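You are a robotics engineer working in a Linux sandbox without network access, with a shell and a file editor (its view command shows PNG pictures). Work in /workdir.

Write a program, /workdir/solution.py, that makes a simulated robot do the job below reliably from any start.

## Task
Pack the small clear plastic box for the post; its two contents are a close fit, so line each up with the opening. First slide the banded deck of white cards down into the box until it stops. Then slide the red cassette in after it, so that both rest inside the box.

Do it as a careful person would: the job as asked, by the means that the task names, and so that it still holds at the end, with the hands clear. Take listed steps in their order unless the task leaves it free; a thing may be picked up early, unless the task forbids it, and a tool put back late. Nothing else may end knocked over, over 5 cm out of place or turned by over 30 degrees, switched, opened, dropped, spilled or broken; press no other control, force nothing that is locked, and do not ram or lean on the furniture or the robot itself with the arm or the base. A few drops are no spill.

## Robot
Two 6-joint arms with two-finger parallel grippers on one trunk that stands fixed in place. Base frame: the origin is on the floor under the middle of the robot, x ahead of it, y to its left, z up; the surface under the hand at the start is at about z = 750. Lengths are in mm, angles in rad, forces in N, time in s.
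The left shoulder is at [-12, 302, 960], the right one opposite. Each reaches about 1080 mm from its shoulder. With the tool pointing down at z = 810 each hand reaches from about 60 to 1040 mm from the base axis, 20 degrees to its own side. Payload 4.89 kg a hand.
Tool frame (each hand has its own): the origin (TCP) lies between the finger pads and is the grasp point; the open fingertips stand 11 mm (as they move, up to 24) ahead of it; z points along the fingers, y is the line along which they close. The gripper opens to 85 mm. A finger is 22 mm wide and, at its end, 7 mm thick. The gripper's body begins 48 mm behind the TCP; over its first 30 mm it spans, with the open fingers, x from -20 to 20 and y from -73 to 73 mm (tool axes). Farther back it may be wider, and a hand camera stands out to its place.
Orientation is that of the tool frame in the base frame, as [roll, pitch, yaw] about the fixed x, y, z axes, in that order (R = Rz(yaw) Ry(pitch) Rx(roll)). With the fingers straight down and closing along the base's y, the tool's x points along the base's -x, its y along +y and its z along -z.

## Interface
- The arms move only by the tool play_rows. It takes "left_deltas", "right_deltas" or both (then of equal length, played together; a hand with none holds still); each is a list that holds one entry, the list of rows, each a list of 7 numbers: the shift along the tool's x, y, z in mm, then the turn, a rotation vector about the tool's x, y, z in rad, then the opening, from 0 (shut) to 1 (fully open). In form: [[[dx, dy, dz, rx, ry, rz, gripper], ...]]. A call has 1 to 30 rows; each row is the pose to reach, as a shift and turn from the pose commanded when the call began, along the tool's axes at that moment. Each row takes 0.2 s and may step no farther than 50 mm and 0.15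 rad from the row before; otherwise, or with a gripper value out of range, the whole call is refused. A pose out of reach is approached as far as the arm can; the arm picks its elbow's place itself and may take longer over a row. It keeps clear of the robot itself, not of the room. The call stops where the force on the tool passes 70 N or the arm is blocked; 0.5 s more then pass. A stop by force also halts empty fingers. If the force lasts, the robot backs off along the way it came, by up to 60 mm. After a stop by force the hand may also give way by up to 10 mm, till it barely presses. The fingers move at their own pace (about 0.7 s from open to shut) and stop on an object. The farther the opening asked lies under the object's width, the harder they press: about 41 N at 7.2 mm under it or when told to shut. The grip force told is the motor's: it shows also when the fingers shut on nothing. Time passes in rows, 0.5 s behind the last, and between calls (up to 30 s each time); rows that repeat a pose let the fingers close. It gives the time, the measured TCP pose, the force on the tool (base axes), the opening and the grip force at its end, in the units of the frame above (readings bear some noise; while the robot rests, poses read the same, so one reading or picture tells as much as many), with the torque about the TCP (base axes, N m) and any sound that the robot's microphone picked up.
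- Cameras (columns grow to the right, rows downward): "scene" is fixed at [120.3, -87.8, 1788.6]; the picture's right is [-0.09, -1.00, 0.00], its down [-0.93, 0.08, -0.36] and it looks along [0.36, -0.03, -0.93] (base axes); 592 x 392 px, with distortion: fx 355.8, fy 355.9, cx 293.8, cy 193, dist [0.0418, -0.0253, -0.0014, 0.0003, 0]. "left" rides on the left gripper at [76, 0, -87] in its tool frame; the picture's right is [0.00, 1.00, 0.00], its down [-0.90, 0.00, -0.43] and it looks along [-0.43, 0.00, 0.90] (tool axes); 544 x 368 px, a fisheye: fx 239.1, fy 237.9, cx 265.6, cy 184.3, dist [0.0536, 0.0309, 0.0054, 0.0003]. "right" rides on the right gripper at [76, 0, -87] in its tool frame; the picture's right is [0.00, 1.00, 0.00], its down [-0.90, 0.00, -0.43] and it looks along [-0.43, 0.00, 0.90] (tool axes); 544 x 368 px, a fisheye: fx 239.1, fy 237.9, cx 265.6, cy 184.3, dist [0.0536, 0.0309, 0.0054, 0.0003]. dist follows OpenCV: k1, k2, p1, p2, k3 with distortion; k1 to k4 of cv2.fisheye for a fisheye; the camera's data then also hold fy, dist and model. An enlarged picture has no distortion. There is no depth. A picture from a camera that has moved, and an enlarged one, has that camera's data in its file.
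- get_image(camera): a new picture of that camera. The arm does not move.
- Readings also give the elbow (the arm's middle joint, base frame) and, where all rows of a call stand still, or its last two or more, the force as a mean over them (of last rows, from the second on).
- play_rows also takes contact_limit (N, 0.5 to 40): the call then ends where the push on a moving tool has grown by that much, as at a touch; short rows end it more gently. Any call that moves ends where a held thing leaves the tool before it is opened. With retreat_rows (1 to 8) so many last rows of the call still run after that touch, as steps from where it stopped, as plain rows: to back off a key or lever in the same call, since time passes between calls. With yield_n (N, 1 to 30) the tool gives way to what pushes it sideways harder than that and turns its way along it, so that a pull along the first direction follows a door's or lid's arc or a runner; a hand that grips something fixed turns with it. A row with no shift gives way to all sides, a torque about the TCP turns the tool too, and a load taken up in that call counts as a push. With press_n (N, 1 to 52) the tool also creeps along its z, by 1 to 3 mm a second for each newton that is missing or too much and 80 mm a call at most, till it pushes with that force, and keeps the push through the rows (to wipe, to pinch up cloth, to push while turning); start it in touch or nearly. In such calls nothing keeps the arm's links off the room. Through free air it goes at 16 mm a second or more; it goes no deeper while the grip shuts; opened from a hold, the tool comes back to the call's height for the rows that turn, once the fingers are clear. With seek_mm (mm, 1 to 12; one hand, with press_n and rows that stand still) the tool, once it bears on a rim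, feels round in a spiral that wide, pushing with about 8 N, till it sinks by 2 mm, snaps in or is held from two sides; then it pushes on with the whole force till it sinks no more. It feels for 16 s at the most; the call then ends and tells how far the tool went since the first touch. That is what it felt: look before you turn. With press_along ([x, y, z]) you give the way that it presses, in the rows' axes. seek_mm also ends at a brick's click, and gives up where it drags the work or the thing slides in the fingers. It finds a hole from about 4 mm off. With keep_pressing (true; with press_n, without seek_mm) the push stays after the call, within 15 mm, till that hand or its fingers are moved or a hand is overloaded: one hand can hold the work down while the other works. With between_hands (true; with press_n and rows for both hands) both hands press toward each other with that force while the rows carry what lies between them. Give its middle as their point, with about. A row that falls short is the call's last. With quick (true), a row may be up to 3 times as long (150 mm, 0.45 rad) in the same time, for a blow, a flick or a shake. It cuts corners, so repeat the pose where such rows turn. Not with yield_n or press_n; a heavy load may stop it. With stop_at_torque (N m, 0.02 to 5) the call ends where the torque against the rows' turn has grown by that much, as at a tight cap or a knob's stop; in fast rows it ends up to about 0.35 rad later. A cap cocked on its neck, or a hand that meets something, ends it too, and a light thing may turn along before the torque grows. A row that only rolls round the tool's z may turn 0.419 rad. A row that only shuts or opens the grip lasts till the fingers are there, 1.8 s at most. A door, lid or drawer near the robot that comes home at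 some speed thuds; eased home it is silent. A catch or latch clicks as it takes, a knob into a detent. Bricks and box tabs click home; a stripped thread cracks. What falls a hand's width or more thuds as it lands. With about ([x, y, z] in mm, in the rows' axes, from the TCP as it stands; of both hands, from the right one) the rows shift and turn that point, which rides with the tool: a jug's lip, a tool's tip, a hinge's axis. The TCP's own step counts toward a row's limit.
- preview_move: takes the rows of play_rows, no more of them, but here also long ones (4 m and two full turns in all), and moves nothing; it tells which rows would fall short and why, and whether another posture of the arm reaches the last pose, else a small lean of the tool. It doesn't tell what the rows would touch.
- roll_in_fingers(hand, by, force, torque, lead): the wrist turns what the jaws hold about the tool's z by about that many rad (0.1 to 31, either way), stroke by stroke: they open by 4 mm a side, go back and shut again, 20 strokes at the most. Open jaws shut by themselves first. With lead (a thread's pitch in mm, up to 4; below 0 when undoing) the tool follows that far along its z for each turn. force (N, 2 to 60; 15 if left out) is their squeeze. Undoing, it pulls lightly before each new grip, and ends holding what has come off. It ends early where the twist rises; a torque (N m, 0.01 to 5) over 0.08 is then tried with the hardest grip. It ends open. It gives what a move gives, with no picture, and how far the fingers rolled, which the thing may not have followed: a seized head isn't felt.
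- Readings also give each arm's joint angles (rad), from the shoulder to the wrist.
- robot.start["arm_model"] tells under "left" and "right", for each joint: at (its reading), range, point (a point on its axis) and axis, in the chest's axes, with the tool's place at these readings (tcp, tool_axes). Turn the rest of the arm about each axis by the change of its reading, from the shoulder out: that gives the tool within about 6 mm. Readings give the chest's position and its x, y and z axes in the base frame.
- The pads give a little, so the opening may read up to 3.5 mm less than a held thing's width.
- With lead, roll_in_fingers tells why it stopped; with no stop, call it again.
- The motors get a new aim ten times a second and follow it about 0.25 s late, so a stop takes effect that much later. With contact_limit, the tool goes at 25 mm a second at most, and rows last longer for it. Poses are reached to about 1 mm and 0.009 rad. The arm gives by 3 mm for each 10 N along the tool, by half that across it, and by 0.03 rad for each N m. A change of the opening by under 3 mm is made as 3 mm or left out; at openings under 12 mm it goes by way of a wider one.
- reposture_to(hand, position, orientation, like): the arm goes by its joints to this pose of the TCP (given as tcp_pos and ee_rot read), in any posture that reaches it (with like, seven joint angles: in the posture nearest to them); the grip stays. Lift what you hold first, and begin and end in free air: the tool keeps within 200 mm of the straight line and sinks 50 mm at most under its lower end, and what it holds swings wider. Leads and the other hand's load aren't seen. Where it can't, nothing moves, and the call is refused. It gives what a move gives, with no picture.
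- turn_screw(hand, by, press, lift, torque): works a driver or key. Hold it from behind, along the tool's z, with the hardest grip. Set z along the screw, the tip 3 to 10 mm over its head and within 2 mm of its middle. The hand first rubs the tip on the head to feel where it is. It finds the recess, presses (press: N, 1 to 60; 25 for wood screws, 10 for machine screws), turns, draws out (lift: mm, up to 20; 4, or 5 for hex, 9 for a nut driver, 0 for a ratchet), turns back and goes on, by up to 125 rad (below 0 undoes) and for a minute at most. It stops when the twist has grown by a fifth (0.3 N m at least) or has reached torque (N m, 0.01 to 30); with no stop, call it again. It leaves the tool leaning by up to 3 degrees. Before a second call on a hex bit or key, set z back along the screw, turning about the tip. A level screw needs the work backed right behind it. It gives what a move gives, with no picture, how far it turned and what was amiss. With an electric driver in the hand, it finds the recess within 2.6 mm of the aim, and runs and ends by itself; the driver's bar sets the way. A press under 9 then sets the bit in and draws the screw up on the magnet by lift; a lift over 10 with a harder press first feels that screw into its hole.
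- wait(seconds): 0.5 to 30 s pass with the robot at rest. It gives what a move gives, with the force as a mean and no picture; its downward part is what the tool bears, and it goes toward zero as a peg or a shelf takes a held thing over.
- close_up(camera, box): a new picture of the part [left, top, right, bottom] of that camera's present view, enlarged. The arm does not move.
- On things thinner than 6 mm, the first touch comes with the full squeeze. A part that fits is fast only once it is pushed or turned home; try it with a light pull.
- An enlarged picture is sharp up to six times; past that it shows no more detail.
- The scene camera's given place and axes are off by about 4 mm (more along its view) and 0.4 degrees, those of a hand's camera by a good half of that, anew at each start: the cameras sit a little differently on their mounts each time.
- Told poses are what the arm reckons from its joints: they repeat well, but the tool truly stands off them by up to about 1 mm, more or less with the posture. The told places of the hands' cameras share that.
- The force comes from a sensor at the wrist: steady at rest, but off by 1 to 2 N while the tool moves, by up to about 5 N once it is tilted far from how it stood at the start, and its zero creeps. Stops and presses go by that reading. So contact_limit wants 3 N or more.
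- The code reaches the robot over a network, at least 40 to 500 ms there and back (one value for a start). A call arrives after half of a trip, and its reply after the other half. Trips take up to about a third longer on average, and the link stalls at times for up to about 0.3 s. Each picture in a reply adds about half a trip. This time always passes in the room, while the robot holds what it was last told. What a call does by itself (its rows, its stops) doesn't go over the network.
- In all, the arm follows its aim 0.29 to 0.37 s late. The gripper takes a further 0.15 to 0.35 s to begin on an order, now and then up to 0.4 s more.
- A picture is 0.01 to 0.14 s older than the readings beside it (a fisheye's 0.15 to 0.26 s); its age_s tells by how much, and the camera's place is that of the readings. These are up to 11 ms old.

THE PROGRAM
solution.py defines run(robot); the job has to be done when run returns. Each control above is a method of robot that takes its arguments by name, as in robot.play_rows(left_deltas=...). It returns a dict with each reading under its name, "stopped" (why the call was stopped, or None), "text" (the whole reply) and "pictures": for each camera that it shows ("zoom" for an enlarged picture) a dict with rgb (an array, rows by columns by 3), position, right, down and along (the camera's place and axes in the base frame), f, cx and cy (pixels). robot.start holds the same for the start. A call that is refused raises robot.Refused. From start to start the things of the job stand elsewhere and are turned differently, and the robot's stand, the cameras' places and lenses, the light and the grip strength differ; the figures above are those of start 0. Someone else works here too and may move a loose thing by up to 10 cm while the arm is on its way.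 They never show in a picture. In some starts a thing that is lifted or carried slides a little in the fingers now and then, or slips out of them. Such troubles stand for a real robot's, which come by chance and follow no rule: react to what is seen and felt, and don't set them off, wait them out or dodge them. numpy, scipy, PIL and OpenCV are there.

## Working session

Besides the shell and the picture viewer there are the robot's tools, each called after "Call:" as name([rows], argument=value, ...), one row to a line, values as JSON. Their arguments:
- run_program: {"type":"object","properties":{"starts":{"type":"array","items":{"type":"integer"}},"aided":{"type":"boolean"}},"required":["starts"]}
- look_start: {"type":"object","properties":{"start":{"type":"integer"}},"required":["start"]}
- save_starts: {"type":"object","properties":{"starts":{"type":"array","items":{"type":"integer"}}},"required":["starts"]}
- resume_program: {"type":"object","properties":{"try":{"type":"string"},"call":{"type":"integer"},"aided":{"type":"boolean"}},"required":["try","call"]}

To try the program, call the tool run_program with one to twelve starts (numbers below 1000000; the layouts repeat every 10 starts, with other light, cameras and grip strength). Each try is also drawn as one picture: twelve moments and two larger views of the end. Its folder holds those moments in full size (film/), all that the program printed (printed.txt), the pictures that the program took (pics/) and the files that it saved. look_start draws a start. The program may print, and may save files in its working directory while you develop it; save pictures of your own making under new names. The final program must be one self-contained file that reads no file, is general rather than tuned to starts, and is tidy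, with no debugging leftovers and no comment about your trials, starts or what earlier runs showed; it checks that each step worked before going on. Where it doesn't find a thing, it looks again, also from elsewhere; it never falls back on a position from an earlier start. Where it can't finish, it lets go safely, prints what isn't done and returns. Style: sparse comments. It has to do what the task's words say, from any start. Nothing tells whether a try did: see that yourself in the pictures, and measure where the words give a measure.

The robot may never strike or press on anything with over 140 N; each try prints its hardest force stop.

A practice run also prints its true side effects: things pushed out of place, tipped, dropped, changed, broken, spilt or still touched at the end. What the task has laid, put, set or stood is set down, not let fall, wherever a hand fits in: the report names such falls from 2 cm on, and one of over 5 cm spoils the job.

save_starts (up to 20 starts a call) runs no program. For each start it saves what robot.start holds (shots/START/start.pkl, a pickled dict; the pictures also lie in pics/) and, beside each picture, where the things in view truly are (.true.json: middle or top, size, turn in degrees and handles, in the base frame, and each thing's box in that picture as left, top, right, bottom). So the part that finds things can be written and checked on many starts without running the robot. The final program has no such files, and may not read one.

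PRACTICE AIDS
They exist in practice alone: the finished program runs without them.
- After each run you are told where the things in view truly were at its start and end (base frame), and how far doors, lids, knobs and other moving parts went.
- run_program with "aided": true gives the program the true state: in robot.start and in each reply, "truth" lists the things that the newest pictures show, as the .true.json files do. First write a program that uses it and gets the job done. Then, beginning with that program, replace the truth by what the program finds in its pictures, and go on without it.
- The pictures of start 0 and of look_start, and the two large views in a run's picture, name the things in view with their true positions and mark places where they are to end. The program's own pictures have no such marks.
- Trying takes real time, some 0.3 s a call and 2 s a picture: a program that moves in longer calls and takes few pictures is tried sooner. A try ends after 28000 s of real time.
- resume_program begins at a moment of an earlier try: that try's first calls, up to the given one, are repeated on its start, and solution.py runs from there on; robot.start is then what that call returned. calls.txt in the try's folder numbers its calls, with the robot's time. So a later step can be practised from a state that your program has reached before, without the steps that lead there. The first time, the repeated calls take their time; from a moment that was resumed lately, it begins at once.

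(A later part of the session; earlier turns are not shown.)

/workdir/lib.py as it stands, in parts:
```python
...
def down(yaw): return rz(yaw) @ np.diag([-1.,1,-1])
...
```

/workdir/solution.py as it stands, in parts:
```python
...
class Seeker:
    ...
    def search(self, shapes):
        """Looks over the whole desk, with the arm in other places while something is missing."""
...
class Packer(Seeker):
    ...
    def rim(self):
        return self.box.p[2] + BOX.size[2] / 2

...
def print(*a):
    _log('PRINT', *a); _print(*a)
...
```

```bash
cd /workdir && cat build.sh && ./build.sh final && wc -l solution.py && sed -n 1,380p solution.py
```

```text
#!/bin/sh
cd /workdir
cat src/core.py src/view.py src/fit.py src/find.py src/hand.py src/seek.py src/job.py > solution.py
[ "$1" = final ] || cat src/debug.py >> solution.py
python3 -m py_compile solution.py && wc -l solution.py
1027 solution.py
1027 solution.py
"""Packs a deck of cards and then a cassette into a clear box.

The fingers don't fit into the box beside either thing. So each is held by one end, slid in at a slant
till its far end rests, and let go just over the rim. Everything is found by fitting its edges to pictures.
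"""
import cv2
import numpy as np
from scipy.spatial.transform import Rotation as Rot

UP = np.array([0., 0., 1.])
LEVEL = np.array([1., 1., 0.])
FINGERS_DOWN = np.diag([-1., 1., -1.])
DESK = 750.
FREE_AIR = 915.
ARM_SPAN, WRIST_SIDE, WRIST_LINK, TOOL_LENGTH = 817., 134., 100., 242.
FULL_GAP = 85.
BOX_WALL, BOX_FLOOR = 2.5, 3.
MOUNT_SIGMA = np.array([2.5, 2.5, 4., 0.005, 0.005, 0.005])
SLIDE = np.array([10., 10., 2., 0., 0., 0.15])
STAND = np.array([10., 10., 15., 0., 0., 0.15])
TUMBLE = np.array([8., 8., 8., 0.12, 0.12, 0.12])
IN_FINGERS = np.array([5., 0.7, 4., 0.01, 0.08, 0.008])


class Setback(Exception):
    pass


class Dropped(Setback):
    def __init__(self, shape, pose):
        super().__init__(f'the {shape.name} slipped out of the fingers')
        self.pose = pose


def unit(v):
    return v / np.linalg.norm(v)


def attitude(yaw, pitch=0., roll=0.):
    return Rot.from_euler('ZYX', [yaw, pitch, roll]).as_matrix()


class Pose:
    def __init__(self, p, R=np.eye(3)):
        self.p, self.R = np.array(p, float), R

    def __call__(self, points):
        return self.p + points @ self.R.T

    def __mul__(self, other):
        return Pose(self(other.p), self.R @ other.R)

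    def inv(self):
        return Pose(-self.R.T @ self.p, self.R.T)

    def moved(self, d):
        return self * Pose(d[:3], Rot.from_rotvec(d[3:]).as_matrix())

    def raised(self, dz):
        return Pose(self.p + dz * UP, self.R)

    def spun(self, angle):
        return Pose(self.p, self.R @ attitude(angle))

    @property
    def yaw(self):
        return np.arctan2(self.R[1, 0], self.R[0, 0])

    @property
    def tilt(self):
        return np.arccos(min(1., abs(self.R[2, 2])))


def corners(size):
    return np.array([[x, y, z] for x in (1, -1) for y in (1, -1) for z in (1, -1)]) * np.divide(size, 2)


def apart(a, b):
    return np.linalg.norm((a - b) * LEVEL, axis=-1)


def crosses(eye, points, pose, size):
    """Which sight lines from eye to points pass through a block."""
    back = pose.inv()
    a, d = back(eye), back(points) - back(eye)
    d = np.where(np.abs(d) < 1e-9, 1e-9, d)
    t0, t1 = (-np.divide(size, 2) - a) / d, (np.divide(size, 2) - a) / d
    near, far = np.minimum(t0, t1).max(-1), np.maximum(t0, t1).min(-1)
    return (near < far) & (near < 1) & (far > 0)


class View:
    """A picture with its camera. mount corrects the camera's told place; blocks hide what is behind them."""

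    def __init__(self, pic, black, mount, blocks=()):
        self.log = cv2.GaussianBlur(np.log(np.maximum(pic['rgb'] - black, 0) + 10).astype(np.float32), (0, 0), 0.7)
        self.size = np.array(self.log.shape[1::-1])
        self.told = Pose(pic['position'], Rot.from_matrix(np.transpose([pic['right'], pic['down'], pic['along']])).as_matrix())
        self.cam = self.told.moved(mount)
        self.focal = np.array([pic['f'], pic.get('fy', pic['f'])])
        self.centre = np.array([pic['cx'], pic['cy']])
        self.model, self.dist = pic.get('model'), pic.get('dist')
        self.blocks = list(blocks)

    def project(self, points, cam=None):
        cam = cam or self.cam
        q = (points - cam.p) @ cam.R
        if self.model == 'fisheye':
            r = np.maximum(np.hypot(q[..., 0], q[..., 1]), 1e-9)
            t = np.minimum(np.arctan2(r, q[..., 2]), 1.5)
            xy = q[..., :2] * (t * np.polyval([*self.dist[::-1], 1], t * t) / r)[..., None]
        else:
            xy = q[..., :2] / np.maximum(q[..., 2:], 1.)
            if self.model == 'radial':
                xy = xy * np.polyval([self.dist[1], self.dist[0], 1], np.minimum((xy * xy).sum(-1, keepdims=True), 1.3))
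        return xy * self.focal + self.centre

    def sees(self, points):
        uv = self.project(points)
        ok = ((uv > 3) & (uv < self.size - 4)).all(-1)
        if self.model == 'fisheye':
            ok &= np.linalg.norm(uv - self.centre, axis=-1) < 1.17 * self.focal[0]
        for pose, size in self.blocks:
            ok[ok] = ~crosses(self.cam.p, points[ok], pose, size)
        return ok

    def sample(self, uv, blur=0.):
        image = cv2.GaussianBlur(self.log, (0, 0), blur) if blur > 0.6 else self.log
        maps = uv.reshape(len(uv), -1, 2).astype(np.float32)
        return cv2.remap(image, maps, None, cv2.INTER_LINEAR, borderMode=cv2.BORDER_REPLICATE).reshape(*uv.shape[:-1], 3)

    def grain(self, point):
        return np.linalg.norm(point - self.cam.p) / self.focal[0]


class Camera:
    def __init__(self, robot, name):
        self.robot, self.name = robot, name
        self.mount, self.trimmed = np.zeros(6), False
        pic = robot.start['pictures'][name]
        rgb = pic['rgb'].reshape(-1, 3)
        self.black = 0.9 * np.percentile(rgb[rgb.min(1) > 3], 2, axis=0)
        self.first = View(pic, self.black, self.mount)

    def look(self, box=None, blocks=()):
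        if box is None:
            pic = self.robot.get_image(camera=self.name)['pictures'][self.name]
        else:
            pic = self.robot.close_up(camera=self.name, box=[int(v) for v in box])['pictures']['zoom']
        return View(pic, self.black, self.mount, blocks)

    def frame(self, points, told):
        uv = self.first.project(points, told.moved(self.mount))
        low = np.clip(uv.min(0), 0, self.first.size - 40)
        return [*low, *np.clip(uv.max(0), low + 40, self.first.size)]


class Shape:
    """A block's edges and the marks on its top, cut into short pieces.

    rod is the edges' radius if the block is see-through. A mark is (from, to), with its lighter side on the left.
    """

    def __init__(self, name, size, inset=(0., 0., 0.), rod=0., marks=()):
        self.name, self.size, self.rod = name, np.array(size, float), rod
        self.half = self.size / 2 - inset
        axes, lines = np.eye(3), []
        for k in range(3):
            for a in (axes[k - 1], -axes[k - 1]):
                for b in (axes[k - 2], -axes[k - 2]):
                    lines.append(((a + b - axes[k]) * self.half, (a + b + axes[k]) * self.half, a, b, 0.))
        lines += [(np.r_[p, self.half[2]], np.r_[q, self.half[2]], UP, UP, 1.) for p, q in marks]
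        pieces = []
        for p, q, a, b, signed in lines:
            along, length = unit(q - p), np.linalg.norm(q - p) - 4
            n = int(length / 8)
            pieces += [(p + along * (2 + length * (i + 0.5) / n), along, a, b, signed * np.cross(UP, along)) for i in range(n)]
        self.points, self.along, self.face_a, self.face_b, self.lighter = np.array(pieces).transpose(1, 0, 2)

    def shown(self, view, pose):
        world, along = pose(self.points), self.along @ pose.R.T
        sight = pose.inv()(view.cam.p) - self.points
        sight /= np.linalg.norm(sight, axis=1, keepdims=True)
        ok = view.sees(world - 4 * along) & view.sees(world + 4 * along) & (np.abs((sight * self.along).sum(1)) < 0.93)
        if not self.rod:
            ok &= np.maximum((sight * self.face_a).sum(1), (sight * self.face_b).sum(1)) > 0.12
        return np.flatnonzero(ok)


def contrast(a, b=None):
    if b is None:
        return np.sqrt((a * a).mean(-1))
    return np.sqrt(np.maximum((a * b).mean(-1), 0)) + 0.3 * np.minimum(contrast(a), contrast(b))


class Trace:
    """Looks across each shown piece of a shape for the line that it makes in a view."""

    def __init__(self, view, shape, pose, reach):
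        self.view, self.index = view, shape.shown(view, pose)
        self.points = shape.points[self.index]
        if not len(self.index):
            return
        world, along = pose(self.points), shape.along[self.index] @ pose.R.T
        run = view.project(world[:, None] + along[:, None] * np.linspace(-3.5, 3.5, 9)[:, None])
        self.uv = run[:, 4]
        d = run[:, -1] - run[:, 0]
        self.normal = np.stack([-d[:, 1], d[:, 0]], 1) / np.linalg.norm(d, axis=1, keepdims=True)
        pixels = lambda move: ((view.project(world + move) - self.uv) * self.normal).sum(1)
        across = np.cross(along, world - view.cam.p)
        self.scale = np.abs(pixels(across / np.linalg.norm(across, axis=1, keepdims=True)))
        grain = view.grain(pose.p)
        step = max(0.2, grain / 2, reach / 30)
        soft = max(2, round(1.2 * grain / step))
        rod = max(round(shape.rod / step), soft) if shape.rod else 0
        n = int(reach / step) + 1
        s = np.arange(-n - soft - rod, n + soft + rod + 1) * step
        profile = view.sample(run[:, None] + (s[None, :, None] * (self.normal * self.scale[:, None])[:, None])[:, :, None]).mean(2)
        rise = profile[:, 2 * soft:] - profile[:, :-2 * soft]
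        if rod:
            light = profile.mean(-1)
            pale = np.clip((light[:, soft + rod:-soft - rod] - np.median(light.max(1)) + 0.7) / 0.3, 0, 1)
            answer = contrast(rise[:, :-2 * rod], -rise[:, 2 * rod:]) * np.maximum(pale, rise[:, :-2 * rod].mean(-1) > 0)
        else:
            answer = contrast(rise) * (rise.mean(-1) * pixels(shape.lighter[self.index] @ pose.R.T)[:, None] > -1e-6)
        left, mid, right = answer[:, :-2], answer[:, 1:-1], answer[:, 2:]
        peak = (mid > left) & (mid >= right)
        self.offset = (np.arange(1 - n, n) + peak * (right - left) / np.maximum(4 * mid - 2 * left - 2 * right, 1e-9)) * step
        floor = np.quantile(answer, 0.3, axis=1, keepdims=True)
        self.strength = peak * np.tanh(np.maximum(mid - 1.5 * floor - 0.008, 0) / 0.06)
        self.raw = peak * mid

    def shift(self, pose, cam=None):
        return ((self.view.project(pose(self.points), cam) - self.uv) * self.normal).sum(1) / self.scale

    def match(self, shift, width):
        gap = self.offset - shift[:, None]
        weight = self.strength * np.exp(-0.5 * (gap / width) ** 2)
        best = (weight * self.raw ** 0.3).argmax(1)[:, None]
        return np.take_along_axis(gap, best, 1)[:, 0], np.take_along_axis(weight, best, 1)[:, 0]


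def ring(left, bottom, right, top):
    turns = [(left, bottom), (right, bottom), (right, top), (left, top)]
    return list(zip(turns, turns[1:] + turns[:1]))


BOX = Shape('box', (118, 70, 40), inset=(1.5, 1.5, 1.5), rod=1.4)
ROOM = BOX.size[:2] / 2 - BOX_WALL
DECK = Shape('deck', (100, 58, 11), marks=[((24.5, -29), (24.5, 29)), ((36.5, 29), (36.5, -29))])
CASSETTE = Shape('cassette', (100, 63.6, 9.5), inset=(0, 0, 0.8), marks=ring(-44.8, -7.6, 44.8, 27.6) + ring(12, -2, -12, 10))


def roam(traces, slope, reach):
    """A wide random search for the step, in units of its looseness, that lays most pieces on lines."""
    axis = np.arange(-reach - 2, reach + 2.1, 0.5)
    field = np.concatenate([np.stack([t.match(np.full(len(t.index), s), 1.2)[1] for s in axis], 1) for t in traces])
    spread = np.minimum(1., reach / 2 / (np.abs(slope).max(0) + 1e-9))
    noise = np.random.default_rng(0).normal(size=(6, 600, slope.shape[1])) * spread
    best = np.zeros((1, slope.shape[1]))
    for k, steps in enumerate(noise):
        steps = np.r_[best, np.resize(best, steps.shape) + steps * 0.55 ** k]
        cells = np.clip(np.round((steps @ slope.T - axis[0]) * 2), 0, len(axis) - 1).astype(int)
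        score = field[np.arange(len(field)), cells].sum(1) - 0.3 * (steps ** 2).sum(1)
        best = steps[np.argsort(-score)[:40 >> k]]
    return best[0]


def fit(shape, pose, views, loose, reach=10., mount=None):
    """Moves pose, within about loose, till its edges lie on the lines seen; with mount, the cameras too."""
    sigma = np.r_[loose, np.zeros(6) if mount is None else MOUNT_SIGMA]
    free = np.flatnonzero(sigma)
    x = np.r_[np.zeros(6), np.zeros(6) if mount is None else mount]
    cam = lambda view, x: view.cam if mount is None else view.told.moved(x[6:])
    for stage, width in enumerate((1.5, 1.2, 0.6, 0.4)):
        traces = [Trace(v, shape, pose.moved(x[:6]), 3. if stage else reach) for v in views]
        traces = [t for t in traces if len(t.index)]
        if not traces:
            break
        shifts = lambda x: [t.shift(pose.moved(x[:6]), cam(t.view, x)) for t in traces]
        slope = np.stack([np.concatenate(shifts(x + np.eye(12)[i] * sigma / 100)) for i in free], 1)
        slope = (slope - np.concatenate(shifts(x))[:, None]) * 100
        if not stage:
            x[free] += sigma[free] * roam(traces, slope, reach)
        grains = [t.view.grain(pose.p) for t in traces]
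        trust = np.concatenate([np.full(len(t.index), (0.3 + g / 2) ** -2) for t, g in zip(traces, grains)])
        for _ in range(3):
            gap, weight = np.concatenate([t.match(s, max(width, 0.8 * g)) for t, s, g in zip(traces, shifts(x), grains)], 1)
            weighted = slope.T * weight * trust
            x[free] += sigma[free] * np.linalg.solve(weighted @ slope + np.eye(len(free)), weighted @ gap - x[free] / sigma[free])
        for v in views:
            v.cam = cam(v, x)
    if mount is not None:
        mount[:] = x[6:]
    return pose.moved(x[:6])


def support(shape, pose, views):
    """The share of the shown edges that lie on a line, less what chance would give."""
    hits = []
    for v in views:
        t = Trace(v, shape, pose, 9.)
        if len(t.index):
            width = 0.6 + 0.6 * v.grain(pose.p)
            on, *off = [t.match(np.full(len(t.index), s), width)[1] for s in (0., -8., -5., 5., 8.)]
            hits.append(on - 0.7 * np.mean(off, 0))
    hits = np.concatenate(hits or [[0.]])
    return hits.sum() / max(len(hits), 20)


def likeness(shape, pose, view):
    """0 to 1: how well the colours of the top show the deck's band or the cassette's red."""
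    def colours(xs, ys):
        points = pose(np.stack(np.broadcast_arrays(np.array(xs, float)[:, None], np.array(ys, float), shape.half[2]), -1))
        return np.where(view.sees(points)[..., None], view.sample(view.project(points)), np.nan)

    def grade(values, full):
        values = values[np.isfinite(values)]
        return np.clip(np.median(values) / full, 0, 1) if len(values) > 2 else 0.

    rows = np.linspace(-24, 24, 7)
    if shape is DECK:
        before, band, after = colours([21, 31, 41], rows)
        darker = np.minimum(before, after)[:, 2] - band[:, 2]
        tanner = ((before + after) / 2 - band) @ [-1, 0, 1]
        plain = 0.12 - np.abs(np.diff(colours(np.linspace(-44, 20, 9), rows), axis=0)).mean(-1)
        return grade(darker, 0.1) * grade(0.9 - darker, 0.2) * grade(tanner, 0.05) * grade(plain, 0.06)
    if shape is CASSETTE:
        red = lambda xs, ys: colours(xs, ys) @ [1, -1, 0]
        frame = [red([x], rows) - red([0.85 * x], rows.clip(-4)) for x in (-47.4, 47.4)]
        strip = red(rows * 1.6, [-26, -19]) - red(rows * 1.6, [25, 13])
        return np.mean([grade(part, 0.25) for part in (*frame, strip)]) ** 2
    return 1.


def overhead(views, plane, half, step):
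    """The views laid onto a plane: colours, their slopes and where they are known."""
    axis = np.arange(-int(half / step), int(half / step) + 1) * step
    points = plane(np.stack([*np.meshgrid(axis, axis), np.zeros((len(axis),) * 2)], -1))
    layers = np.zeros((len(axis), len(axis), 10), np.float32)
    for v in views:
        seen = cv2.erode(v.sees(points).astype(np.uint8), np.ones((3, 3))) > 0
        image = v.sample(v.project(points), blur=step / v.grain(plane.p) / 2.5)
        slopes = [cv2.Sobel(image, -1, *order, scale=0.25) for order in ((1, 0), (0, 1))]
        layers[seen] = np.dstack([image, *slopes, seen])[seen]
    return layers


def outline_score(shape, slopes, yaw, step):
    """For each cell, in axes turned by yaw: how well the shape's outline shows round it."""
    n = len(slopes)
    size = np.round(shape.half[:2] / step).astype(int)
    gx, gy, seen = cv2.split(cv2.warpAffine(slopes, cv2.getRotationMatrix2D((n // 2, n // 2), np.degrees(yaw), 1.), (n, n)))
    sides = []
    for k, (a, b) in enumerate(attitude(-yaw)[:2, :2].tolist()):
        span = lambda along, across: (along, across) if k else (across, along)
        rise = cv2.blur(a * gx + b * gy, span(int(8 / step) | 1, 1))
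        answer = np.minimum(np.roll(rise, 1, 1 - k), -np.roll(rise, -1, 1 - k)) if shape.rod else np.abs(rise)
        line = cv2.dilate(np.tanh(np.maximum(answer - 0.01, 0) / 0.06), np.ones(span(1, 2)[::-1]))
        line = cv2.blur(line - 0.7 * cv2.blur(line, span(1, int(30 / step) | 1)) + 0.2 * (1 - seen), span(2 * size[1 - k] - 3, 1))
        sides += [np.roll(line, size[k], 1 - k), np.roll(line, -size[k], 1 - k)]
    score = (2 * sum(sides) / 4 + np.minimum.reduce(sides)) / 3 * (seen > 0.5)
    edge = size.max()
    score[:edge] = score[-edge:] = score[:, :edge] = score[:, -edge:] = 0
    return score


def outlines(shape, views, plane, half):
    """Poses with their middle on a plane where the shape's outline shows."""
    top, step = shape.half[2], 2. if half > 150 else 1.5
    levels = [overhead(views, plane * Pose(z * UP), half, step) for z in ((top, -top) if shape.rod else (top,))]
    levels = [np.dstack([m[..., 3:6].mean(-1), m[..., 6:9].mean(-1), m[..., 9]]) for m in levels]
    found = []
    for yaw in np.radians(np.arange(0, 180, 5)):
        score = sum(outline_score(shape, slopes, yaw, step) for slopes in levels) / len(levels)
        cells = np.argwhere((score == cv2.dilate(score, np.ones((7, 7)))) & (score > 0.15))
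        found += [(score[row, col], yaw, col - len(score) // 2, row - len(score) // 2) for row, col in cells]
    return [(score, plane.spun(yaw) * Pose([x * step, y * step, 0])) for score, yaw, x, y in sorted(found)[:-400:-1]]
```

```bash
cd /workdir && sed -n 380,700p solution.py
```

```text
def rating(shape, pose, views):
    return support(shape, pose, views) * min(1., 0.4 + max(likeness(shape, pose, v) for v in views))


def spot(shape, views, planes, half, loose, keep=6):
    """The likeliest poses of a shape near some planes, as (rating, pose), best first."""
    found = sorted((f for plane in planes for f in outlines(shape, views, plane, half)), key=lambda f: -f[0])[:400]
    if not shape.rod:
        centres = np.array([pose.p for _, pose in found]).reshape(-1, 3)
        clear = np.array([v.sees(centres) for v in views]).T
        found = [(score * (0.2 + likeness(shape, pose.spun(end), views[np.argmax(seen)])), pose.spun(end))
                 for (score, pose), seen in zip(found, clear) for end in (0, np.pi)]
    tried, rated = [], []
    for _, pose in sorted(found, key=lambda f: -f[0]):
        outline = pose(corners(shape.size))
        if len(tried) < keep and all(np.linalg.norm(outline - other) > 36 for other in tried):
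            tried.append(outline)
            pose = fit(shape, pose, views, loose)
            rated.append((rating(shape, pose, views), pose))
    return sorted(rated, key=lambda f: -f[0])


def tip_ahead(gap):
    return np.interp(gap, [0, 26, 51, 60, 65, 73, 85], [24.5, 23.7, 21., 19.2, 17.9, 15.6, 11.2])


def fingertips(gap):
    return np.array([[x, s * (gap / 2 + y), tip_ahead(gap)] for x in (-11, 0, 11) for y in (0, 7) for s in (1, -1)])


def limb(a, b, width):
    along = unit(b - a)
    across = unit(np.cross(along, [0.1, 1., 0.1]))
    return Pose((a + b) / 2, np.transpose([along, across, np.cross(along, across)])), [np.linalg.norm(b - a) + width, width, width]


class Hand:
    def __init__(self, robot, name):
        self.robot, self.name, self.now = robot, name, robot.start
        self.side = 1. if name == 'right' else -1.
        self.base = np.add(robot.start['chest position'], robot.start['arm_model'][name]['point'][0])
        self.camera = Camera(robot, name)
        self.camera_seat = self.tool.inv() * self.camera.first.told
        self.fence = 0., np.inf
        self.opening = FULL_GAP
        self.held = self.hold = None

    @property
    def tool(self):
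        return Pose(self.now[self.name + '_tcp_pos'], Rot.from_euler('xyz', self.now[self.name + '_ee_rot']).as_matrix())

    @property
    def gap(self):
        return self.now[self.name + '_finger_gap']

    def posture(self, tool):
        """The arm's heading, the wrist's place from the shoulder and the last joint's angle."""
        flange = tool.p - TOOL_LENGTH * tool.R[:, 2] - self.base
        heading = np.arctan2(flange[1], flange[0]) - self.side * np.arcsin(WRIST_SIDE / max(np.hypot(*flange[:2]), WRIST_SIDE))
        left = attitude(heading)[:, 1]
        link = unit(np.cross(tool.R[:, 2], left))
        wrist = flange - WRIST_LINK * link - self.side * WRIST_SIDE * left
        return heading, wrist, np.arctan2(link @ tool.R[:, 1], -link @ tool.R[:, 0])

    def sprawl(self, tool):
        """How far the wrist, the camera or the gripper stands past the fence, which opens towards the robot."""
        parts = np.array([self.base + self.posture(tool)[1], *tool(np.array([[76, 0, -87], [0, 60, -55], [0, -60, -55]]))])
        return max(-self.side * parts[:, 1] + [65, 30, 20, 20] - self.fence[1] - np.maximum(self.fence[0] - parts[:, 0], 0))

    def reaches(self, tool, spare=0.):
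        heading, wrist, roll = self.posture(tool)
        return (135 < np.linalg.norm(wrist) < ARM_SPAN - 6 - spare and wrist @ attitude(heading)[:, 0] > 50
                and abs(roll) < 2.85 and self.sprawl(tool) < -spare)

    def drawn_in(self, tool):
        for _ in range(60):
            if self.sprawl(tool) > 2:
                tool = Pose(tool.p + [0, 3 * self.side, 0], tool.R)
            elif np.linalg.norm(self.posture(tool)[1]) > ARM_SPAN - 5:
                tool = Pose(tool.p - 3 * unit((tool.p - self.base) * LEVEL), tool.R)
            else:
                break
        return tool

    def angles(self, tool):
        heading, _, roll = self.posture(tool)
        angles = Rot.from_matrix(tool.R @ FINGERS_DOWN).as_euler('ZYX')
        angles[0] += 2 * np.pi * np.round((heading - roll - angles[0]) / (2 * np.pi))
        return angles

    def line(self, start, end, step):
        a, b = self.angles(start), self.angles(end)
        n = int(max(np.linalg.norm(end.p - start.p) / step, np.linalg.norm(b - a) / min(0.12, step / 90))) + 1
        return [self.drawn_in(Pose(start.p + (end.p - start.p) * t, attitude(*(a + (b - a) * t)) @ FINGERS_DOWN))
                for t in np.arange(1, n + 1) / n]

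    def path(self, stops, step, dwell=0):
        """Rows' poses through some stops, with more put in where drawing in has spread them."""
        poses = [self.tool]
        for a, b in zip((self.tool, *stops), stops):
            for pose in self.line(a, b, step):
                poses += [Pose(p, pose.R) for p in np.linspace(poses[-1].p, pose.p, int(np.linalg.norm(pose.p - poses[-1].p) / 45) + 2)[1:]]
            poses += poses[-1:] * dwell
        return poses[1:]

    def play(self, poses, **options):
        """Goes through the poses; tells why it stopped, if it did."""
        while poses:
            back, rows = self.tool.inv(), []
            for pose in poses[:30]:
                step = back * pose
                spin = Rot.from_matrix(step.R).as_rotvec()
                if np.linalg.norm(spin) > 2.9:
                    break
                rows.append([*step.p.tolist(), *spin.tolist(), self.opening / FULL_GAP])
            poses = poses[len(rows):]
            self.now = self.robot.play_rows(**{self.name + '_deltas': [rows]}, **options)
            why = self.now['stopped']
            if self.held and (self.gap < self.held.size[1] - 6 or 'left the tool' in (why or '')):
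                shape, self.held = self.held, None
                raise Dropped(shape, self.tool * self.hold)
            if why:
                return why

    def go(self, *stops, step=35.):
        poses = self.path(stops, step)
        why = self.play(poses + poses[-1:])
        if why:
            raise Setback(why)

    def feel(self, *stops, step=2., force=3.5):
        """Creeps through some poses, till something pushes back with that force."""
        self.play(self.path(stops, step, dwell=1), contact_limit=force)

    def travel(self, goal):
        z = max(self.tool.p[2], goal.p[2], FREE_AIR)
        self.go(*[pose.raised(z - pose.p[2]) for pose in (self.tool, goal)], goal)

    def set_gap(self, gap):
        self.opening = float(min(gap, FULL_GAP))
        self.play([self.tool] * 4)

    def park(self, x=420., y=400., z=1060.):
        goal = Pose([x, -self.side * y, z], FINGERS_DOWN)
        if np.linalg.norm(goal.p - self.tool.p) > 10:
            self.travel(goal)

    def leanings(self, point, yaw, lean=0.):
        """Poses at a point that lean ever more towards the shoulder and away from the fence."""
        back, inward = np.cross(unit((point - self.base) * LEVEL), UP), np.array([-self.side, 0, 0])
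        for a, b in sorted(((a, b) for a in np.arange(0, 1, 0.06) for b in np.arange(0, 0.6, 0.06)), key=lambda ab: np.hypot(*ab)):
            yield Pose(point, Rot.from_rotvec(a * back + (b + lean) * inward).as_matrix() @ attitude(yaw) @ FINGERS_DOWN)

    def vantages(self, point, stances):
        """Poses that show a point, for each (yaw, inward lean, distance), leaning on as reach and room ask."""
        poses = []
        for yaw, lean, distance in stances:
            for aim in self.leanings(point, yaw, lean):
                pose = aim * Pose([-15, 0, -distance / np.cos(min(0.7, aim.tilt))])
                if abs(self.posture(pose)[2]) > 2.85:
                    break
                if self.reaches(pose, 4):
                    poses.append(pose)
                    break
        if not poses:
            raise Setback('the place is out of reach')
        return sorted(poses, key=lambda pose: self.angles(pose)[0])

    def look(self, pose, size):
        y, tip = self.gap / 2, tip_ahead(self.gap)
        parts = [([0, 0, -105], [42, 150, 102])]
        for s in (1, -1):
            parts += [([0, s * (y + 6), tip - 20], [24, 12, 41]), ([0, s * (y + 26), tip - 62], [36, 48, 54])]
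        box = self.camera.frame(pose(corners(size)), self.tool * self.camera_seat)
        return self.camera.look(box, [(self.tool * Pose(p), size) for p, size in parts])

    def limbs(self):
        heading, wrist, _ = self.posture(self.tool)
        wrist, flange = self.base + wrist, self.tool(np.array([0, 0, -TOOL_LENGTH]))
        elbow, outer = np.array(self.now[self.name + '_elbow']), -self.side * WRIST_SIDE * attitude(heading)[:, 1]
        return [limb(self.base + outer, elbow + outer / 2, 190), limb(elbow, wrist, 130), limb(wrist, flange, 150),
                (self.tool * Pose([20, 0, -115]), [160, 150, 270])]

    def measure_hold(self, view):
        """Fits the held thing anew, as it may have slid or swung between the pads."""
        pads, found = Pose([0, 0, 14.]), []
        for swing in np.radians([0, -9, 9, -18, 18, -27, 27, -38, 38]):
            start = self.tool * pads * Pose([0, 0, 0], attitude(0, swing)) * pads.inv() * self.hold
            pose = fit(self.held, start, [view], IN_FINGERS, reach=8.)
            found.append((support(self.held, pose, [view]) - 0.15 * abs(swing), pose))
            if found[0][0] > 0.65:
                break
        score, pose = max(found, key=lambda f: f[0])
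        if score > 0.45:
            self.hold = self.tool.inv() * pose

    @property
    def grip(self):
        """The tool in the held thing's axes, taken so that x points away from the fingers."""
        return self.hold.spun(np.pi * (self.hold.R[0, 0] > 0)).inv()

    def release(self):
        width, self.held = self.held.size[1], None
        self.set_gap(width + 8)
        self.go(self.tool.raised(40), step=15.)


class DeskMap:
    """How much bare desk there is round each place."""
    HALF, STEP = 800, 4.

    def __init__(self, views):
        self.middle, self.doubt = np.array([600., 0., DESK]), 20.
        layers = overhead(views, Pose(self.middle), self.HALF, self.STEP)
        light = layers[..., :3].mean(-1)
        smooth = (np.abs(layers[..., 3:9]).max(-1) < 0.13) & (layers[..., 9] > 0)
        bare = (smooth & (light > np.quantile(light[smooth], 0.8) - 0.7)).astype(np.uint8)
        self.distance = cv2.distanceTransform(bare, cv2.DIST_L2, 3) * self.STEP
        _, labels, stats, _ = cv2.connectedComponentsWithStats(cv2.erode(bare, np.ones((5, 5))))
        self.extent = np.argwhere(labels == 1 + np.argmax(stats[1:, cv2.CC_STAT_AREA]))[:, ::-1] * self.STEP - self.HALF
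        self.grid = self.middle + 20. * np.array([(x, y, 0) for x in range(-20, 25) for y in range(-30, 31)])

    def correct(self, seen, true):
        if apart(seen, true) < 35:
            self.middle, self.doubt = self.middle + (true - seen) * LEVEL, 0.

    def fence(self, side):
        """Where a wall may begin along one side of the desk: how far ahead, and how far out."""
        x, y = (self.extent + self.middle[:2]).T
        front = np.quantile(x, 0.02)
        edge = np.quantile([max(-side * y[x == column]) for column in np.unique(x[x < front + 300])], 0.6)
        return front + 35 - self.doubt, max(edge + 12 - self.doubt, 500)

    def crowding(self, points, need):
        cells = np.clip(np.round((points - self.middle + self.HALF) / self.STEP), 0, len(self.distance) - 1).astype(int)
        return np.clip(1 - self.distance[cells[..., 1], cells[..., 0]] / need, 0, 1)

    def via(self, start, end):
        """The bend that keeps a carried thing over bare desk for most of its way."""
        t = np.linspace(0, 1, 40)[:, None, None]
        cost = sum(apart(self.grid, p) * (1 + 10 * self.crowding(p + t * (self.grid - p), 60.).mean(0)) for p in (start, end))
        return self.grid[np.argmin(cost)]


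class Seeker:
    """Finds the things: roughly by the scene camera, then closely by a hand's camera."""

    def __init__(self, robot):
        self.hand, self.helper = Hand(robot, 'right'), Hand(robot, 'left')
        self.scene = Camera(robot, 'scene')
        self.scene.first.blocks = self.limbs()
        self.desk, self.places, self.refuted = None, {}, []

    def limbs(self):
        return self.hand.limbs() + self.helper.limbs()

    def tiles(self):
        w, h = self.scene.first.size
        return [self.scene.look([x * w, y * h, (x + 0.53) * w, (y + 0.53) * h], self.limbs()) for x in (0, 0.47) for y in (0, 0.47)]

    def sight(self, shape, views):
        """Finds a shape in wide views, then makes sure of it in a close-up."""
        plane = Pose([600, 0, DESK + shape.size[2] / 2 + (20 if shape.rod else 0)])
        found, seen = [], []
        for score, pose in spot(shape, views, [plane], 780, STAND, keep=10):
            if score > 0.25 and len(seen) < 4 and all(apart(pose.p, p) > 50 for p in seen):
                seen.append(pose.p)
                box = self.scene.frame(pose.p + corners([170, 170, 40]), self.scene.first.told)
                for score, pose in spot(shape, [self.scene.look(box, self.limbs())], [Pose(pose.p)], 110, STAND)[:1]:
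                    if score > 0.45:
                        found.append((score - 0.2 * sum(s is shape and apart(p, pose.p) < 40 for s, p in self.refuted), pose))
                if found and found[-1][0] > 0.6:
                    break
        if found:
            self.places[shape] = max(found, key=lambda f: f[0])[1]

    def search(self, shapes):
        """Looks over the whole desk, with the arm in other places while something is missing."""
        for shape in shapes:
            self.places.pop(shape, None)
        self.helper.park()
        for x, y in np.roll([(230, 170), (420, 400), (520, 100)], -len(self.refuted), 0):
            self.hand.park(x, y, 1000.)
            tiles, wide = self.tiles(), self.hand.look(self.hand.tool * Pose([40, 0, 250]), [300, 600, 0])
            self.desk = self.desk or DeskMap([self.scene.first, wide, *tiles])
            for shape in shapes:
                if shape not in self.places:
                    self.sight(shape, tiles)
                if shape not in self.places:
                    plane = Pose([*self.hand.tool.p[:2], DESK + shape.size[2] / 2])
                    self.places.update({shape: pose for score, pose in spot(shape, [wide], [plane], 350, SLIDE)[:1] if score > 0.55})
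            if all(shape in self.places for shape in shapes):
                return

    def two_views(self, hand, near):
        hand.opening = FULL_GAP
        distance = max(FREE_AIR - near.p[2], 110)
        poses = hand.vantages(near.p, [(near.yaw + k * np.pi / 4, 0, distance) for k in range(8)])
        poses.sort(key=lambda p: abs(hand.angles(p)[0] - hand.angles(hand.tool)[0]) + 5 * p.tilt)
        views = []
        for vantage in poses[:1] + poses[1:4][-1:]:
            hand.travel(vantage)
            views.append(hand.look(near, [260, 260, 20]))
        return views

    def mask_contents(self, views):
        for v in views:
            v.blocks += [(pose, shape.size + 2) for shape, pose in self.places.items() if shape is not BOX]

    def pick_out(self, shape, near, views):
        """The pose of a thing round a place, however it lies, or None."""
        heights = DESK + shape.size[2] / 2 + np.arange(0, 81, 10)
        slants = [attitude(a, 0.35) for a in near.yaw + np.arange(8) * np.pi / 4]
        found = []
        for planes in ([Pose(near.p)], [Pose([*near.p[:2], z]) for z in heights],
                       [Pose([*near.p[:2], z], R) for z in heights[1:] for R in slants if not shape.rod]):
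            found += spot(shape, views, planes, 150, STAND if shape.rod else TUMBLE, keep=5 + len(planes) // 3)
            score, pose = max(found, key=lambda f: f[0], default=(0, None))
            if score > 0.6:
                break
```

```bash
cd /workdir && sed -n 700,1030p solution.py
```

```text
                break
        if score < 0.46:
            return None
        level = fit(shape, Pose(pose.p, attitude(pose.yaw)), views, STAND, reach=4.)
        return level if pose.tilt < 0.15 and support(shape, level, views) > support(shape, pose, views) - 0.06 else pose

    def locate(self, hand, shape):
        """The thing's pose, with the views that show it."""
        for again in (False, True):
            if again or shape not in self.places:
                self.search([shape])
            if shape in self.places:
                (self.helper if hand is self.hand else self.hand).park()
                near = self.places[shape]
                views = self.two_views(hand, near)
                if shape is BOX:
                    self.mask_contents(views)
                for group in [views] if hand.camera.trimmed else zip(views):
                    pose = self.pick_out(shape, near, group)
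                    if pose:
                        self.places[shape] = pose
                        return pose, views
                self.refuted.append((shape, near.p))
        self.places.pop(shape, None)
        raise Setback(f'the {shape.name} was not found')

    def survey(self, hand, shape):
        """Measures a thing from all sides, which also shows how the camera sits on its mount."""
        pose, views = self.locate(hand, shape)
        stances = [(pose.yaw + k * np.pi / 4, *((0.45, 110), (0, 170), (0, 100))[k % 3]) for k in range(8)]
        for vantage in hand.vantages(pose.p, stances)[::-1]:
            hand.travel(vantage)
            views.append(hand.look(pose, shape.size + 30))
        mount = hand.camera.mount.copy()
        for reach in (12., 4.):
            pose = fit(shape, pose, views, STAND, reach, mount)
        if support(shape, pose, views) < 0.52:
            raise Setback(f'the {shape.name} could not be measured')
        hand.camera.mount, hand.camera.trimmed = mount, True
        self.places[shape] = pose
        return pose


def lowest(shape, pose):
    return pose(corners(shape.size))[:, 2].min()


def resting(shape, pose, z):
    return pose.raised(z - lowest(shape, pose))


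def grip_at(shape, inset, lift, pitch):
    """The tool in a thing's axes: pads inset from its -x end, fingertips lift over its underside."""
    R = attitude(0, pitch) @ FINGERS_DOWN
    tips = Pose([inset - shape.size[0] / 2, 0, lift - shape.size[2] / 2 + 11 * abs(np.sin(pitch))], R)
    return tips * Pose([0, 0, -tip_ahead(shape.size[1])])


class Packer(Seeker):
    def __init__(self, robot):
        super().__init__(robot)
        self.box, self.box_known = None, False
        self.packed, self.felt_home, self.refused, self.nudges = [], [], [], 0

    @property
    def rim(self):
        return self.box.p[2] + BOX.size[2] / 2

    @property
    def bed(self):
        return self.rim - BOX.size[2] + BOX_FLOOR + sum(shape.size[2] for shape in self.packed)

    def find_box(self):
        if self.hand.camera.trimmed:
            self.box, _ = self.locate(self.hand, BOX)
        else:
            self.search([BOX, DECK, CASSETTE])
            if BOX not in self.places:
                raise Setback('the box was not found')
            seen = self.places[BOX].p
            if seen[1] * self.hand.side > 0:
                self.hand, self.helper = self.helper, self.hand
            self.hand.fence = self.desk.fence(self.hand.side)
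            self.box = self.survey(self.hand, BOX)
            self.desk.correct(seen, self.box.p)
            self.hand.fence = self.desk.fence(self.hand.side)
        self.box_known = True

    def track_box(self, views):
        self.mask_contents(views)
        box = fit(BOX, self.box, views, SLIDE * [1, 1, 0.2, 1, 1, 0.5])
        self.box_known = support(BOX, box, views) > 0.42
        if not self.box_known:
            raise Setback('the box is not where it was')
        self.box = self.places[BOX] = box

    def inside(self, shape, pose):
        x, y, _ = np.abs(self.box.inv()(pose(corners(shape.size)))).max(0) - BOX.size / 2
        slack = 2 if shape in self.felt_home else 1
        return x < 2 and y < 2 and pose.tilt < 0.08 * slack and abs(pose.p[2] - shape.size[2] / 2 - self.bed) < 2.5 * slack

    def dips_in(self, shape, pose):
        outline = self.box.inv()(pose(corners(shape.size)))
        low = outline[outline[:, 2] < outline[:, 2].min() + 2].mean(0)
        return (np.abs(low[:2]) < BOX.size[:2] / 2).all() and low[2] < BOX.size[2] / 2 - 4

    def slant(self, shape, grip, end, roll):
        """Where a held thing rests with its far end on the bed and the fingertips just over the rim."""
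        for pitch in np.radians(np.arange(5, 50, 0.5)):
            pose = Pose([0, 0, 0], attitude(0, pitch, roll))
            foot = pose(shape.size / 2 * [1, 0, -1])[0]
            x = (shape.size[0] - pose(corners(shape.size))[:, 0].max() + foot) / 2 - foot
            pose = resting(shape, self.box.spun(end) * Pose([x, 0, 0], pose.R), self.bed)
            if (pose * grip)(fingertips(shape.size[1]))[:, 2].min() > self.rim + 2:
                break
        return pose

    def entry(self, shape, grip, end, roll, side):
        """Dips one far corner into the opening and lays it to its wall, so that the other one has room to follow."""
        goal, dip = self.slant(shape, grip, end, roll), side * max(abs(roll), 0.16) - roll
        to_wall = -side * self.box.spun(end).R[:, 1]
        steps = [(dip, self.rim + 6, -1.2), (dip, self.rim - 4, -1.2), (dip, self.rim - 5, 2.2), (0, self.rim - 9, 2.2), (0, self.bed - 1, 0.6)]
        return [resting(shape, Pose(goal.p + shift * to_wall, goal.R @ attitude(0, 0, turn)), z) * grip for turn, z, shift in steps]

    def ways_in(self, shape, grip):
        """The (cost, end, roll, side) at which the arm can slide a thing in, cheapest first; roll is for reach only."""
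        ways = []
        for end in (0., np.pi):
            for side in (1, -1):
                for roll in side * np.radians(np.arange(0, 37, 3)):
                    tools = self.entry(shape, grip, end, roll, side)
                    if all(map(self.hand.reaches, tools)):
                        ways.append((np.degrees(abs(roll)) + tools[0].tilt + end / 100, end, roll, side))
                        break
        return sorted(ways)

    def hits_box(self, tool, gaps):
        tips = np.concatenate([tool(fingertips(gap)) for gap in gaps])
        return (np.abs(self.box.inv()(tips)) < BOX.size / 2 + [3, 3, 0]).all(1).any()

    def grasps(self, hand, shape, pose):
        """The ways to take a thing by one end, as tool poses, best first."""
        ways, width = [], shape.size[1]
        for pitch in np.radians([0, -8, -16, 8, 16, 25]):
            entries = self.ways_in(shape, grip_at(shape, 10, 3, pitch)) if hand is self.hand else [(0.,)]
            for held in (pose, pose.spun(np.pi)):
                for inset, lift in ((10, 3), (4, 5)):
                    tool = held * grip_at(shape, inset, lift, pitch)
                    if entries and hand.reaches(tool, 3) and hand.reaches(tool.raised(35)) \
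                            and not self.hits_box(tool, np.arange(width, width + 19, 6)):
                        bulk = tool(np.array([[80, 0, -87], [50, 0, -87], [0, 65, -48], [0, -65, -48]]))
                        tried = sum(np.linalg.norm(tool(corners([40] * 3)) - other(corners([40] * 3))) < 15 for other in self.refused)
                        cost = 60 * abs(pitch) + 8 * lift + max(hand.sprawl(tool) + 30, 0) / 4 + 4 * self.desk.crowding(bulk, 50.).sum()
                        ways.append((cost + entries[0][0] + 100 * held.R[2, 0] + 40 * tried, tool))
        return [tool for _, tool in sorted(ways, key=lambda w: w[0])]

    def pick(self, hand, shape, pose, tool):
        width, hold = shape.size[1], tool.inv() * pose
        hand.opening = min(width + 18, FULL_GAP)
        hand.travel(tool.raised(32))
        views = [hand.look(pose, shape.size + [45, 35, 0])]
        seen = fit(shape, pose, views, SLIDE * [0.5, 0.5, 0.4, 1, 1, 0.5])
        self.refused.append(tool)
        if support(shape, seen, views) < 0.5:
            raise Setback(f'the {shape.name} is not where it was')
        tool = seen * hold.inv()
        hand.go(tool.raised(20))
        hand.feel(tool, step=3.)
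        if hand.tool.p[2] > tool.p[2] + 6:
            raise Setback(f'the fingers did not get down beside the {shape.name}')
        hand.set_gap(0.)
        if abs(hand.gap - width) > 4:
            hand.set_gap(min(hand.gap + 15, FULL_GAP))
            raise Setback(f'the fingers missed the {shape.name}')
        hand.held, hand.hold = shape, hold
        hand.go(hand.tool.raised(10), step=10.)
        hand.measure_hold(hand.look(hand.tool * hold, shape.size + 30))
        if not -3 < hand.grip(np.array([0, 0, tip_ahead(width)]))[0] + shape.size[0] / 2 < 24:
            raise Setback(f'the {shape.name} sits badly in the fingers')
        self.refused.pop()

    def carry(self, hand, goal):
        shape, grip = hand.held, hand.grip
        start = hand.tool * grip.inv()
        z = max(self.rim + 45, DESK + 115)
        stops = [start, Pose(self.desk.via(start.p, goal.p), attitude(goal.yaw)), goal]
        hand.go(*[resting(shape, pose, z) * grip for pose in stops], goal * grip)

    def put_aside(self, hand):
        """Lays the held thing on bare desk, where the packing hand reaches it well."""
        shape, now = hand.held, hand.tool * hand.grip.inv()
        places = self.desk.grid[np.argsort(apart(self.desk.grid, now.p) + 2000 * self.desk.crowding(self.desk.grid, 90.))]
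        for p in places:
            goal = resting(shape, Pose(p, attitude(now.yaw)), DESK + 12)
            if self.suits(self.hand, goal, 90) and p[1] * hand.side < 150 and hand.reaches(goal * hand.grip, 20):
                self.carry(hand, goal)
                break
        hand.measure_hold(hand.look(hand.tool * hand.hold, shape.size + 30))
        hand.feel(hand.tool.raised(DESK - 2 - lowest(shape, hand.tool * hand.hold)))
        self.places[shape] = hand.tool * hand.hold
        hand.release()

    def over_box(self, shape):
        """A pose over the opening that shows both the held thing and the box."""
        ways = self.ways_in(shape, self.hand.grip)
        if not ways:
            raise Setback(f'the {shape.name} cannot be brought into the box as it is held')
        _, end, roll, side = ways[0]
        for more in np.arange(0, 0.4, 0.03):
            pose = resting(shape, self.box.spun(end) * Pose([22, 0, 0], attitude(0, 0.14, roll + side * more)), self.rim + 40)
            if self.hand.reaches(pose * self.hand.grip):
                break
        return pose

    def slide_in(self, shape):
        hand = self.hand
        for attempt in range(4):
            view = hand.look(self.box.raised(25), BOX.size + [40, 30, 50])
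            hand.measure_hold(view)
            self.places[shape] = hand.tool * hand.hold
            self.track_box([view])
            heading = (hand.tool * hand.grip.inv()).R[:, 0]
            ways = [way for way in self.ways_in(shape, hand.grip) if self.box.spun(way[1]).R[:, 0] @ heading > 0]
            if not ways:
                break
            start, *stops = self.entry(shape, hand.grip, *ways[attempt % len(ways)][1:])
            hand.go(start.raised(8), start, step=12.)
            hand.feel(*stops)
            hand.measure_hold(hand.look(hand.tool * hand.hold, shape.size + 30))
            if lowest(shape, hand.tool * hand.hold) < self.bed + 8:
                self.places[shape] = Pose([*self.box.p[:2], self.bed + shape.size[2] / 2], self.box.R)
                return hand.release()
            hand.go(hand.tool.raised(self.rim + 12 - lowest(shape, hand.tool * hand.hold)), step=10.)
            hand.go(self.over_box(shape) * hand.grip)
        raise Setback(f'the {shape.name} does not go in as it is held')

    def shove(self, outline, over, R):
        """Where shut fingers, turned by R, start and end to push what hangs over a wall off the rim."""
        k, tips = over.max(0).argmax(), fingertips(0.) @ R.T @ self.box.R
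        edge = np.average(outline, 0, over[:, k])
        outward, beside = np.eye(3)[k] * np.sign(edge[k]), np.eye(3)[1 - k]
        middle = beside * (0.7 * edge - tips.mean(0)) + UP * (BOX.size[2] / 2 + 2.5 - tips.min(0))
        return [Pose(self.box(middle + outward * (ROOM[k] + d - (tips @ outward).min())), R) for d in (over.max() + 15, -3)]

    def tamp(self, shape, pose, R):
        """Where shut fingers, turned by R, start and end to press a wedged thing down by its high side."""
        top, tips = self.bed + shape.size[2], fingertips(0.) @ R.T
        drift = (R[:, 2] @ self.box.R)[:2] / R[2, 2] * (self.rim - top)
        high = np.clip(-250 * (pose.R[:, 2] @ self.box.R)[:2], 16 - ROOM - np.minimum(drift, 0), ROOM - 16 - np.maximum(drift, 0))
        x, y, _ = self.box(np.r_[high.clip(-30, 30), 0]) - tips.mean(0)
        return [Pose([x, y, z - tips[:, 2].min()], R) for z in (pose(corners(shape.size))[:, 2].max() + 3, top - 22)]

    def nudge(self, shape, pose):
        """Helps down a thing that leans in the box. If it is unclear what holds it up, shoving and tamping take turns."""
        hand, underside = self.hand, self.box.inv()(pose(corners(shape.size)[1::2]))
        self.nudges += 1
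        over = np.abs(underside[:, :2]) - ROOM + (1.5 if self.nudges % 2 else -2.5)
        over = np.maximum(over, 0) * (underside[:, 2:] > BOX.size[2] / 2 - 2.5)
        aims = [aim for k in range(4) for aim in hand.leanings(self.box.p, self.box.yaw + k * np.pi / 2)]
        for aim in sorted(aims, key=lambda aim: aim.tilt + 0.02 * abs(hand.posture(aim)[2])):
            start, end = self.shove(underside, over, aim.R) if over.any() else self.tamp(shape, pose, aim.R)
            if hand.reaches(start, 4) and hand.reaches(end, 4):
                hand.opening = 0.
                hand.travel(start.raised(25))
                hand.feel(start, step=4.)
                hand.feel(end, step=1.5, force=3.5 if over.any() else 26.)
                if hand.tool(fingertips(0.))[:, 2].min() < self.bed + shape.size[2] + 2:
                    self.felt_home.append(shape)
                return hand.go(hand.tool.raised(50), step=15.)
        raise Setback(f'the fingers cannot get at the {shape.name}')

    def suits(self, hand, pose, spare):
        return pose.p[1] * hand.side < 200 - spare and hand.reaches(Pose(pose.p + 50 * UP, FINGERS_DOWN), spare)

    def advance(self, shape):
        """Takes the next step for a thing, by where it is now."""
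        if not self.box_known:
            self.find_box()
        if shape not in self.places:
            self.search([shape])
        pose = self.places.get(shape, self.box)
        near_box = apart(pose.p, self.box.p) < 150
        hand = self.hand if near_box or self.suits(self.hand, pose, -10) else self.helper
        if not hand.camera.trimmed:
            self.survey(hand, shape)
        pose, views = self.locate(hand, shape)
        if apart(pose.p, self.box.p) < 100:
            self.track_box(views)
            if self.inside(shape, pose):
                return self.packed.append(shape)
        tools = self.grasps(hand, shape, pose)
        if self.dips_in(shape, pose) and (not tools or abs(np.sin(pose.yaw - self.box.yaw)) < 0.25):
            return self.nudge(shape, pose)
        if not tools:
            raise Setback(f'the fingers cannot get at the {shape.name}')
        self.pick(hand, shape, pose, tools[0])
        if hand is self.hand:
            self.carry(hand, self.over_box(shape))
            self.slide_in(shape)

    def empty_hands(self):
        for hand in (self.hand, self.helper):
            if hand.held:
                self.put_aside(hand)

    def pack(self, shape):
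        for _ in range(16):
            try:
                self.empty_hands()
                self.advance(shape)
            except (Setback, self.hand.robot.Refused) as why:
                print(why)
                if isinstance(why, Dropped):
                    self.places[shape] = resting(shape, Pose(why.pose.p, attitude(why.pose.yaw)), DESK)
            if shape in self.packed:
                return True
        return False


def run(robot):
    packer = Packer(robot)
    for step in (lambda: packer.pack(DECK) and packer.pack(CASSETTE), packer.empty_hands, packer.helper.park, packer.hand.park):
        try:
            step()
        except (Setback, robot.Refused) as why:
            print(why)
    for shape in (DECK, CASSETTE):
        print(f'the {shape.name} is in the box' if shape in packer.packed else f'not done: the {shape.name} is not in the box')
```

```bash
cd /workdir && python3 - <<'E'
p='src/core.py'
s=open(p).read()
old='''till its far end rests, and let go just over the rim. Everything is found by fitting its edges to pictures.
'''
new='''till its far end rests, and let go just over the rim; if it then hangs or wedges, shut fingers nudge it down.
Everything is found by fitting its edges to pictures.
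'''
assert old in s
open(p,'w').write(s.replace(old,new))
E
./build.sh final
python3 -m pyflakes solution.py 2>&1 | head
python3 - <<'E'
import ast,re,collections
src=open('/workdir/solution.py').read()
t=ast.parse(src)
names=set()
for n in ast.walk(t):
    if isinstance(n,(ast.FunctionDef,ast.ClassDef)): names.add(n.name)
    if isinstance(n,ast.Name) and isinstance(n.ctx,ast.Store): names.add(n.id)
    if isinstance(n,ast.Attribute) and isinstance(n.ctx,ast.Store): names.add(n.attr)
    if isinstance(n,ast.arg): names.add(n.arg)
print([n for n in sorted(names) if len(re.findall(r'\b'+n+r'\b',src))<2])
print([l for l in src.splitlines() if re.search(r'open\(|truth|pickle|imwrite|save|#',l)])
E
md5sum solution.py; cp solution.py final_candidate.py
```

```text
1028 solution.py
python3.13: No module named pyflakes
['__call__', '__mul__']
[]
5ca240c7536459d386b1372069321513  solution.py
```

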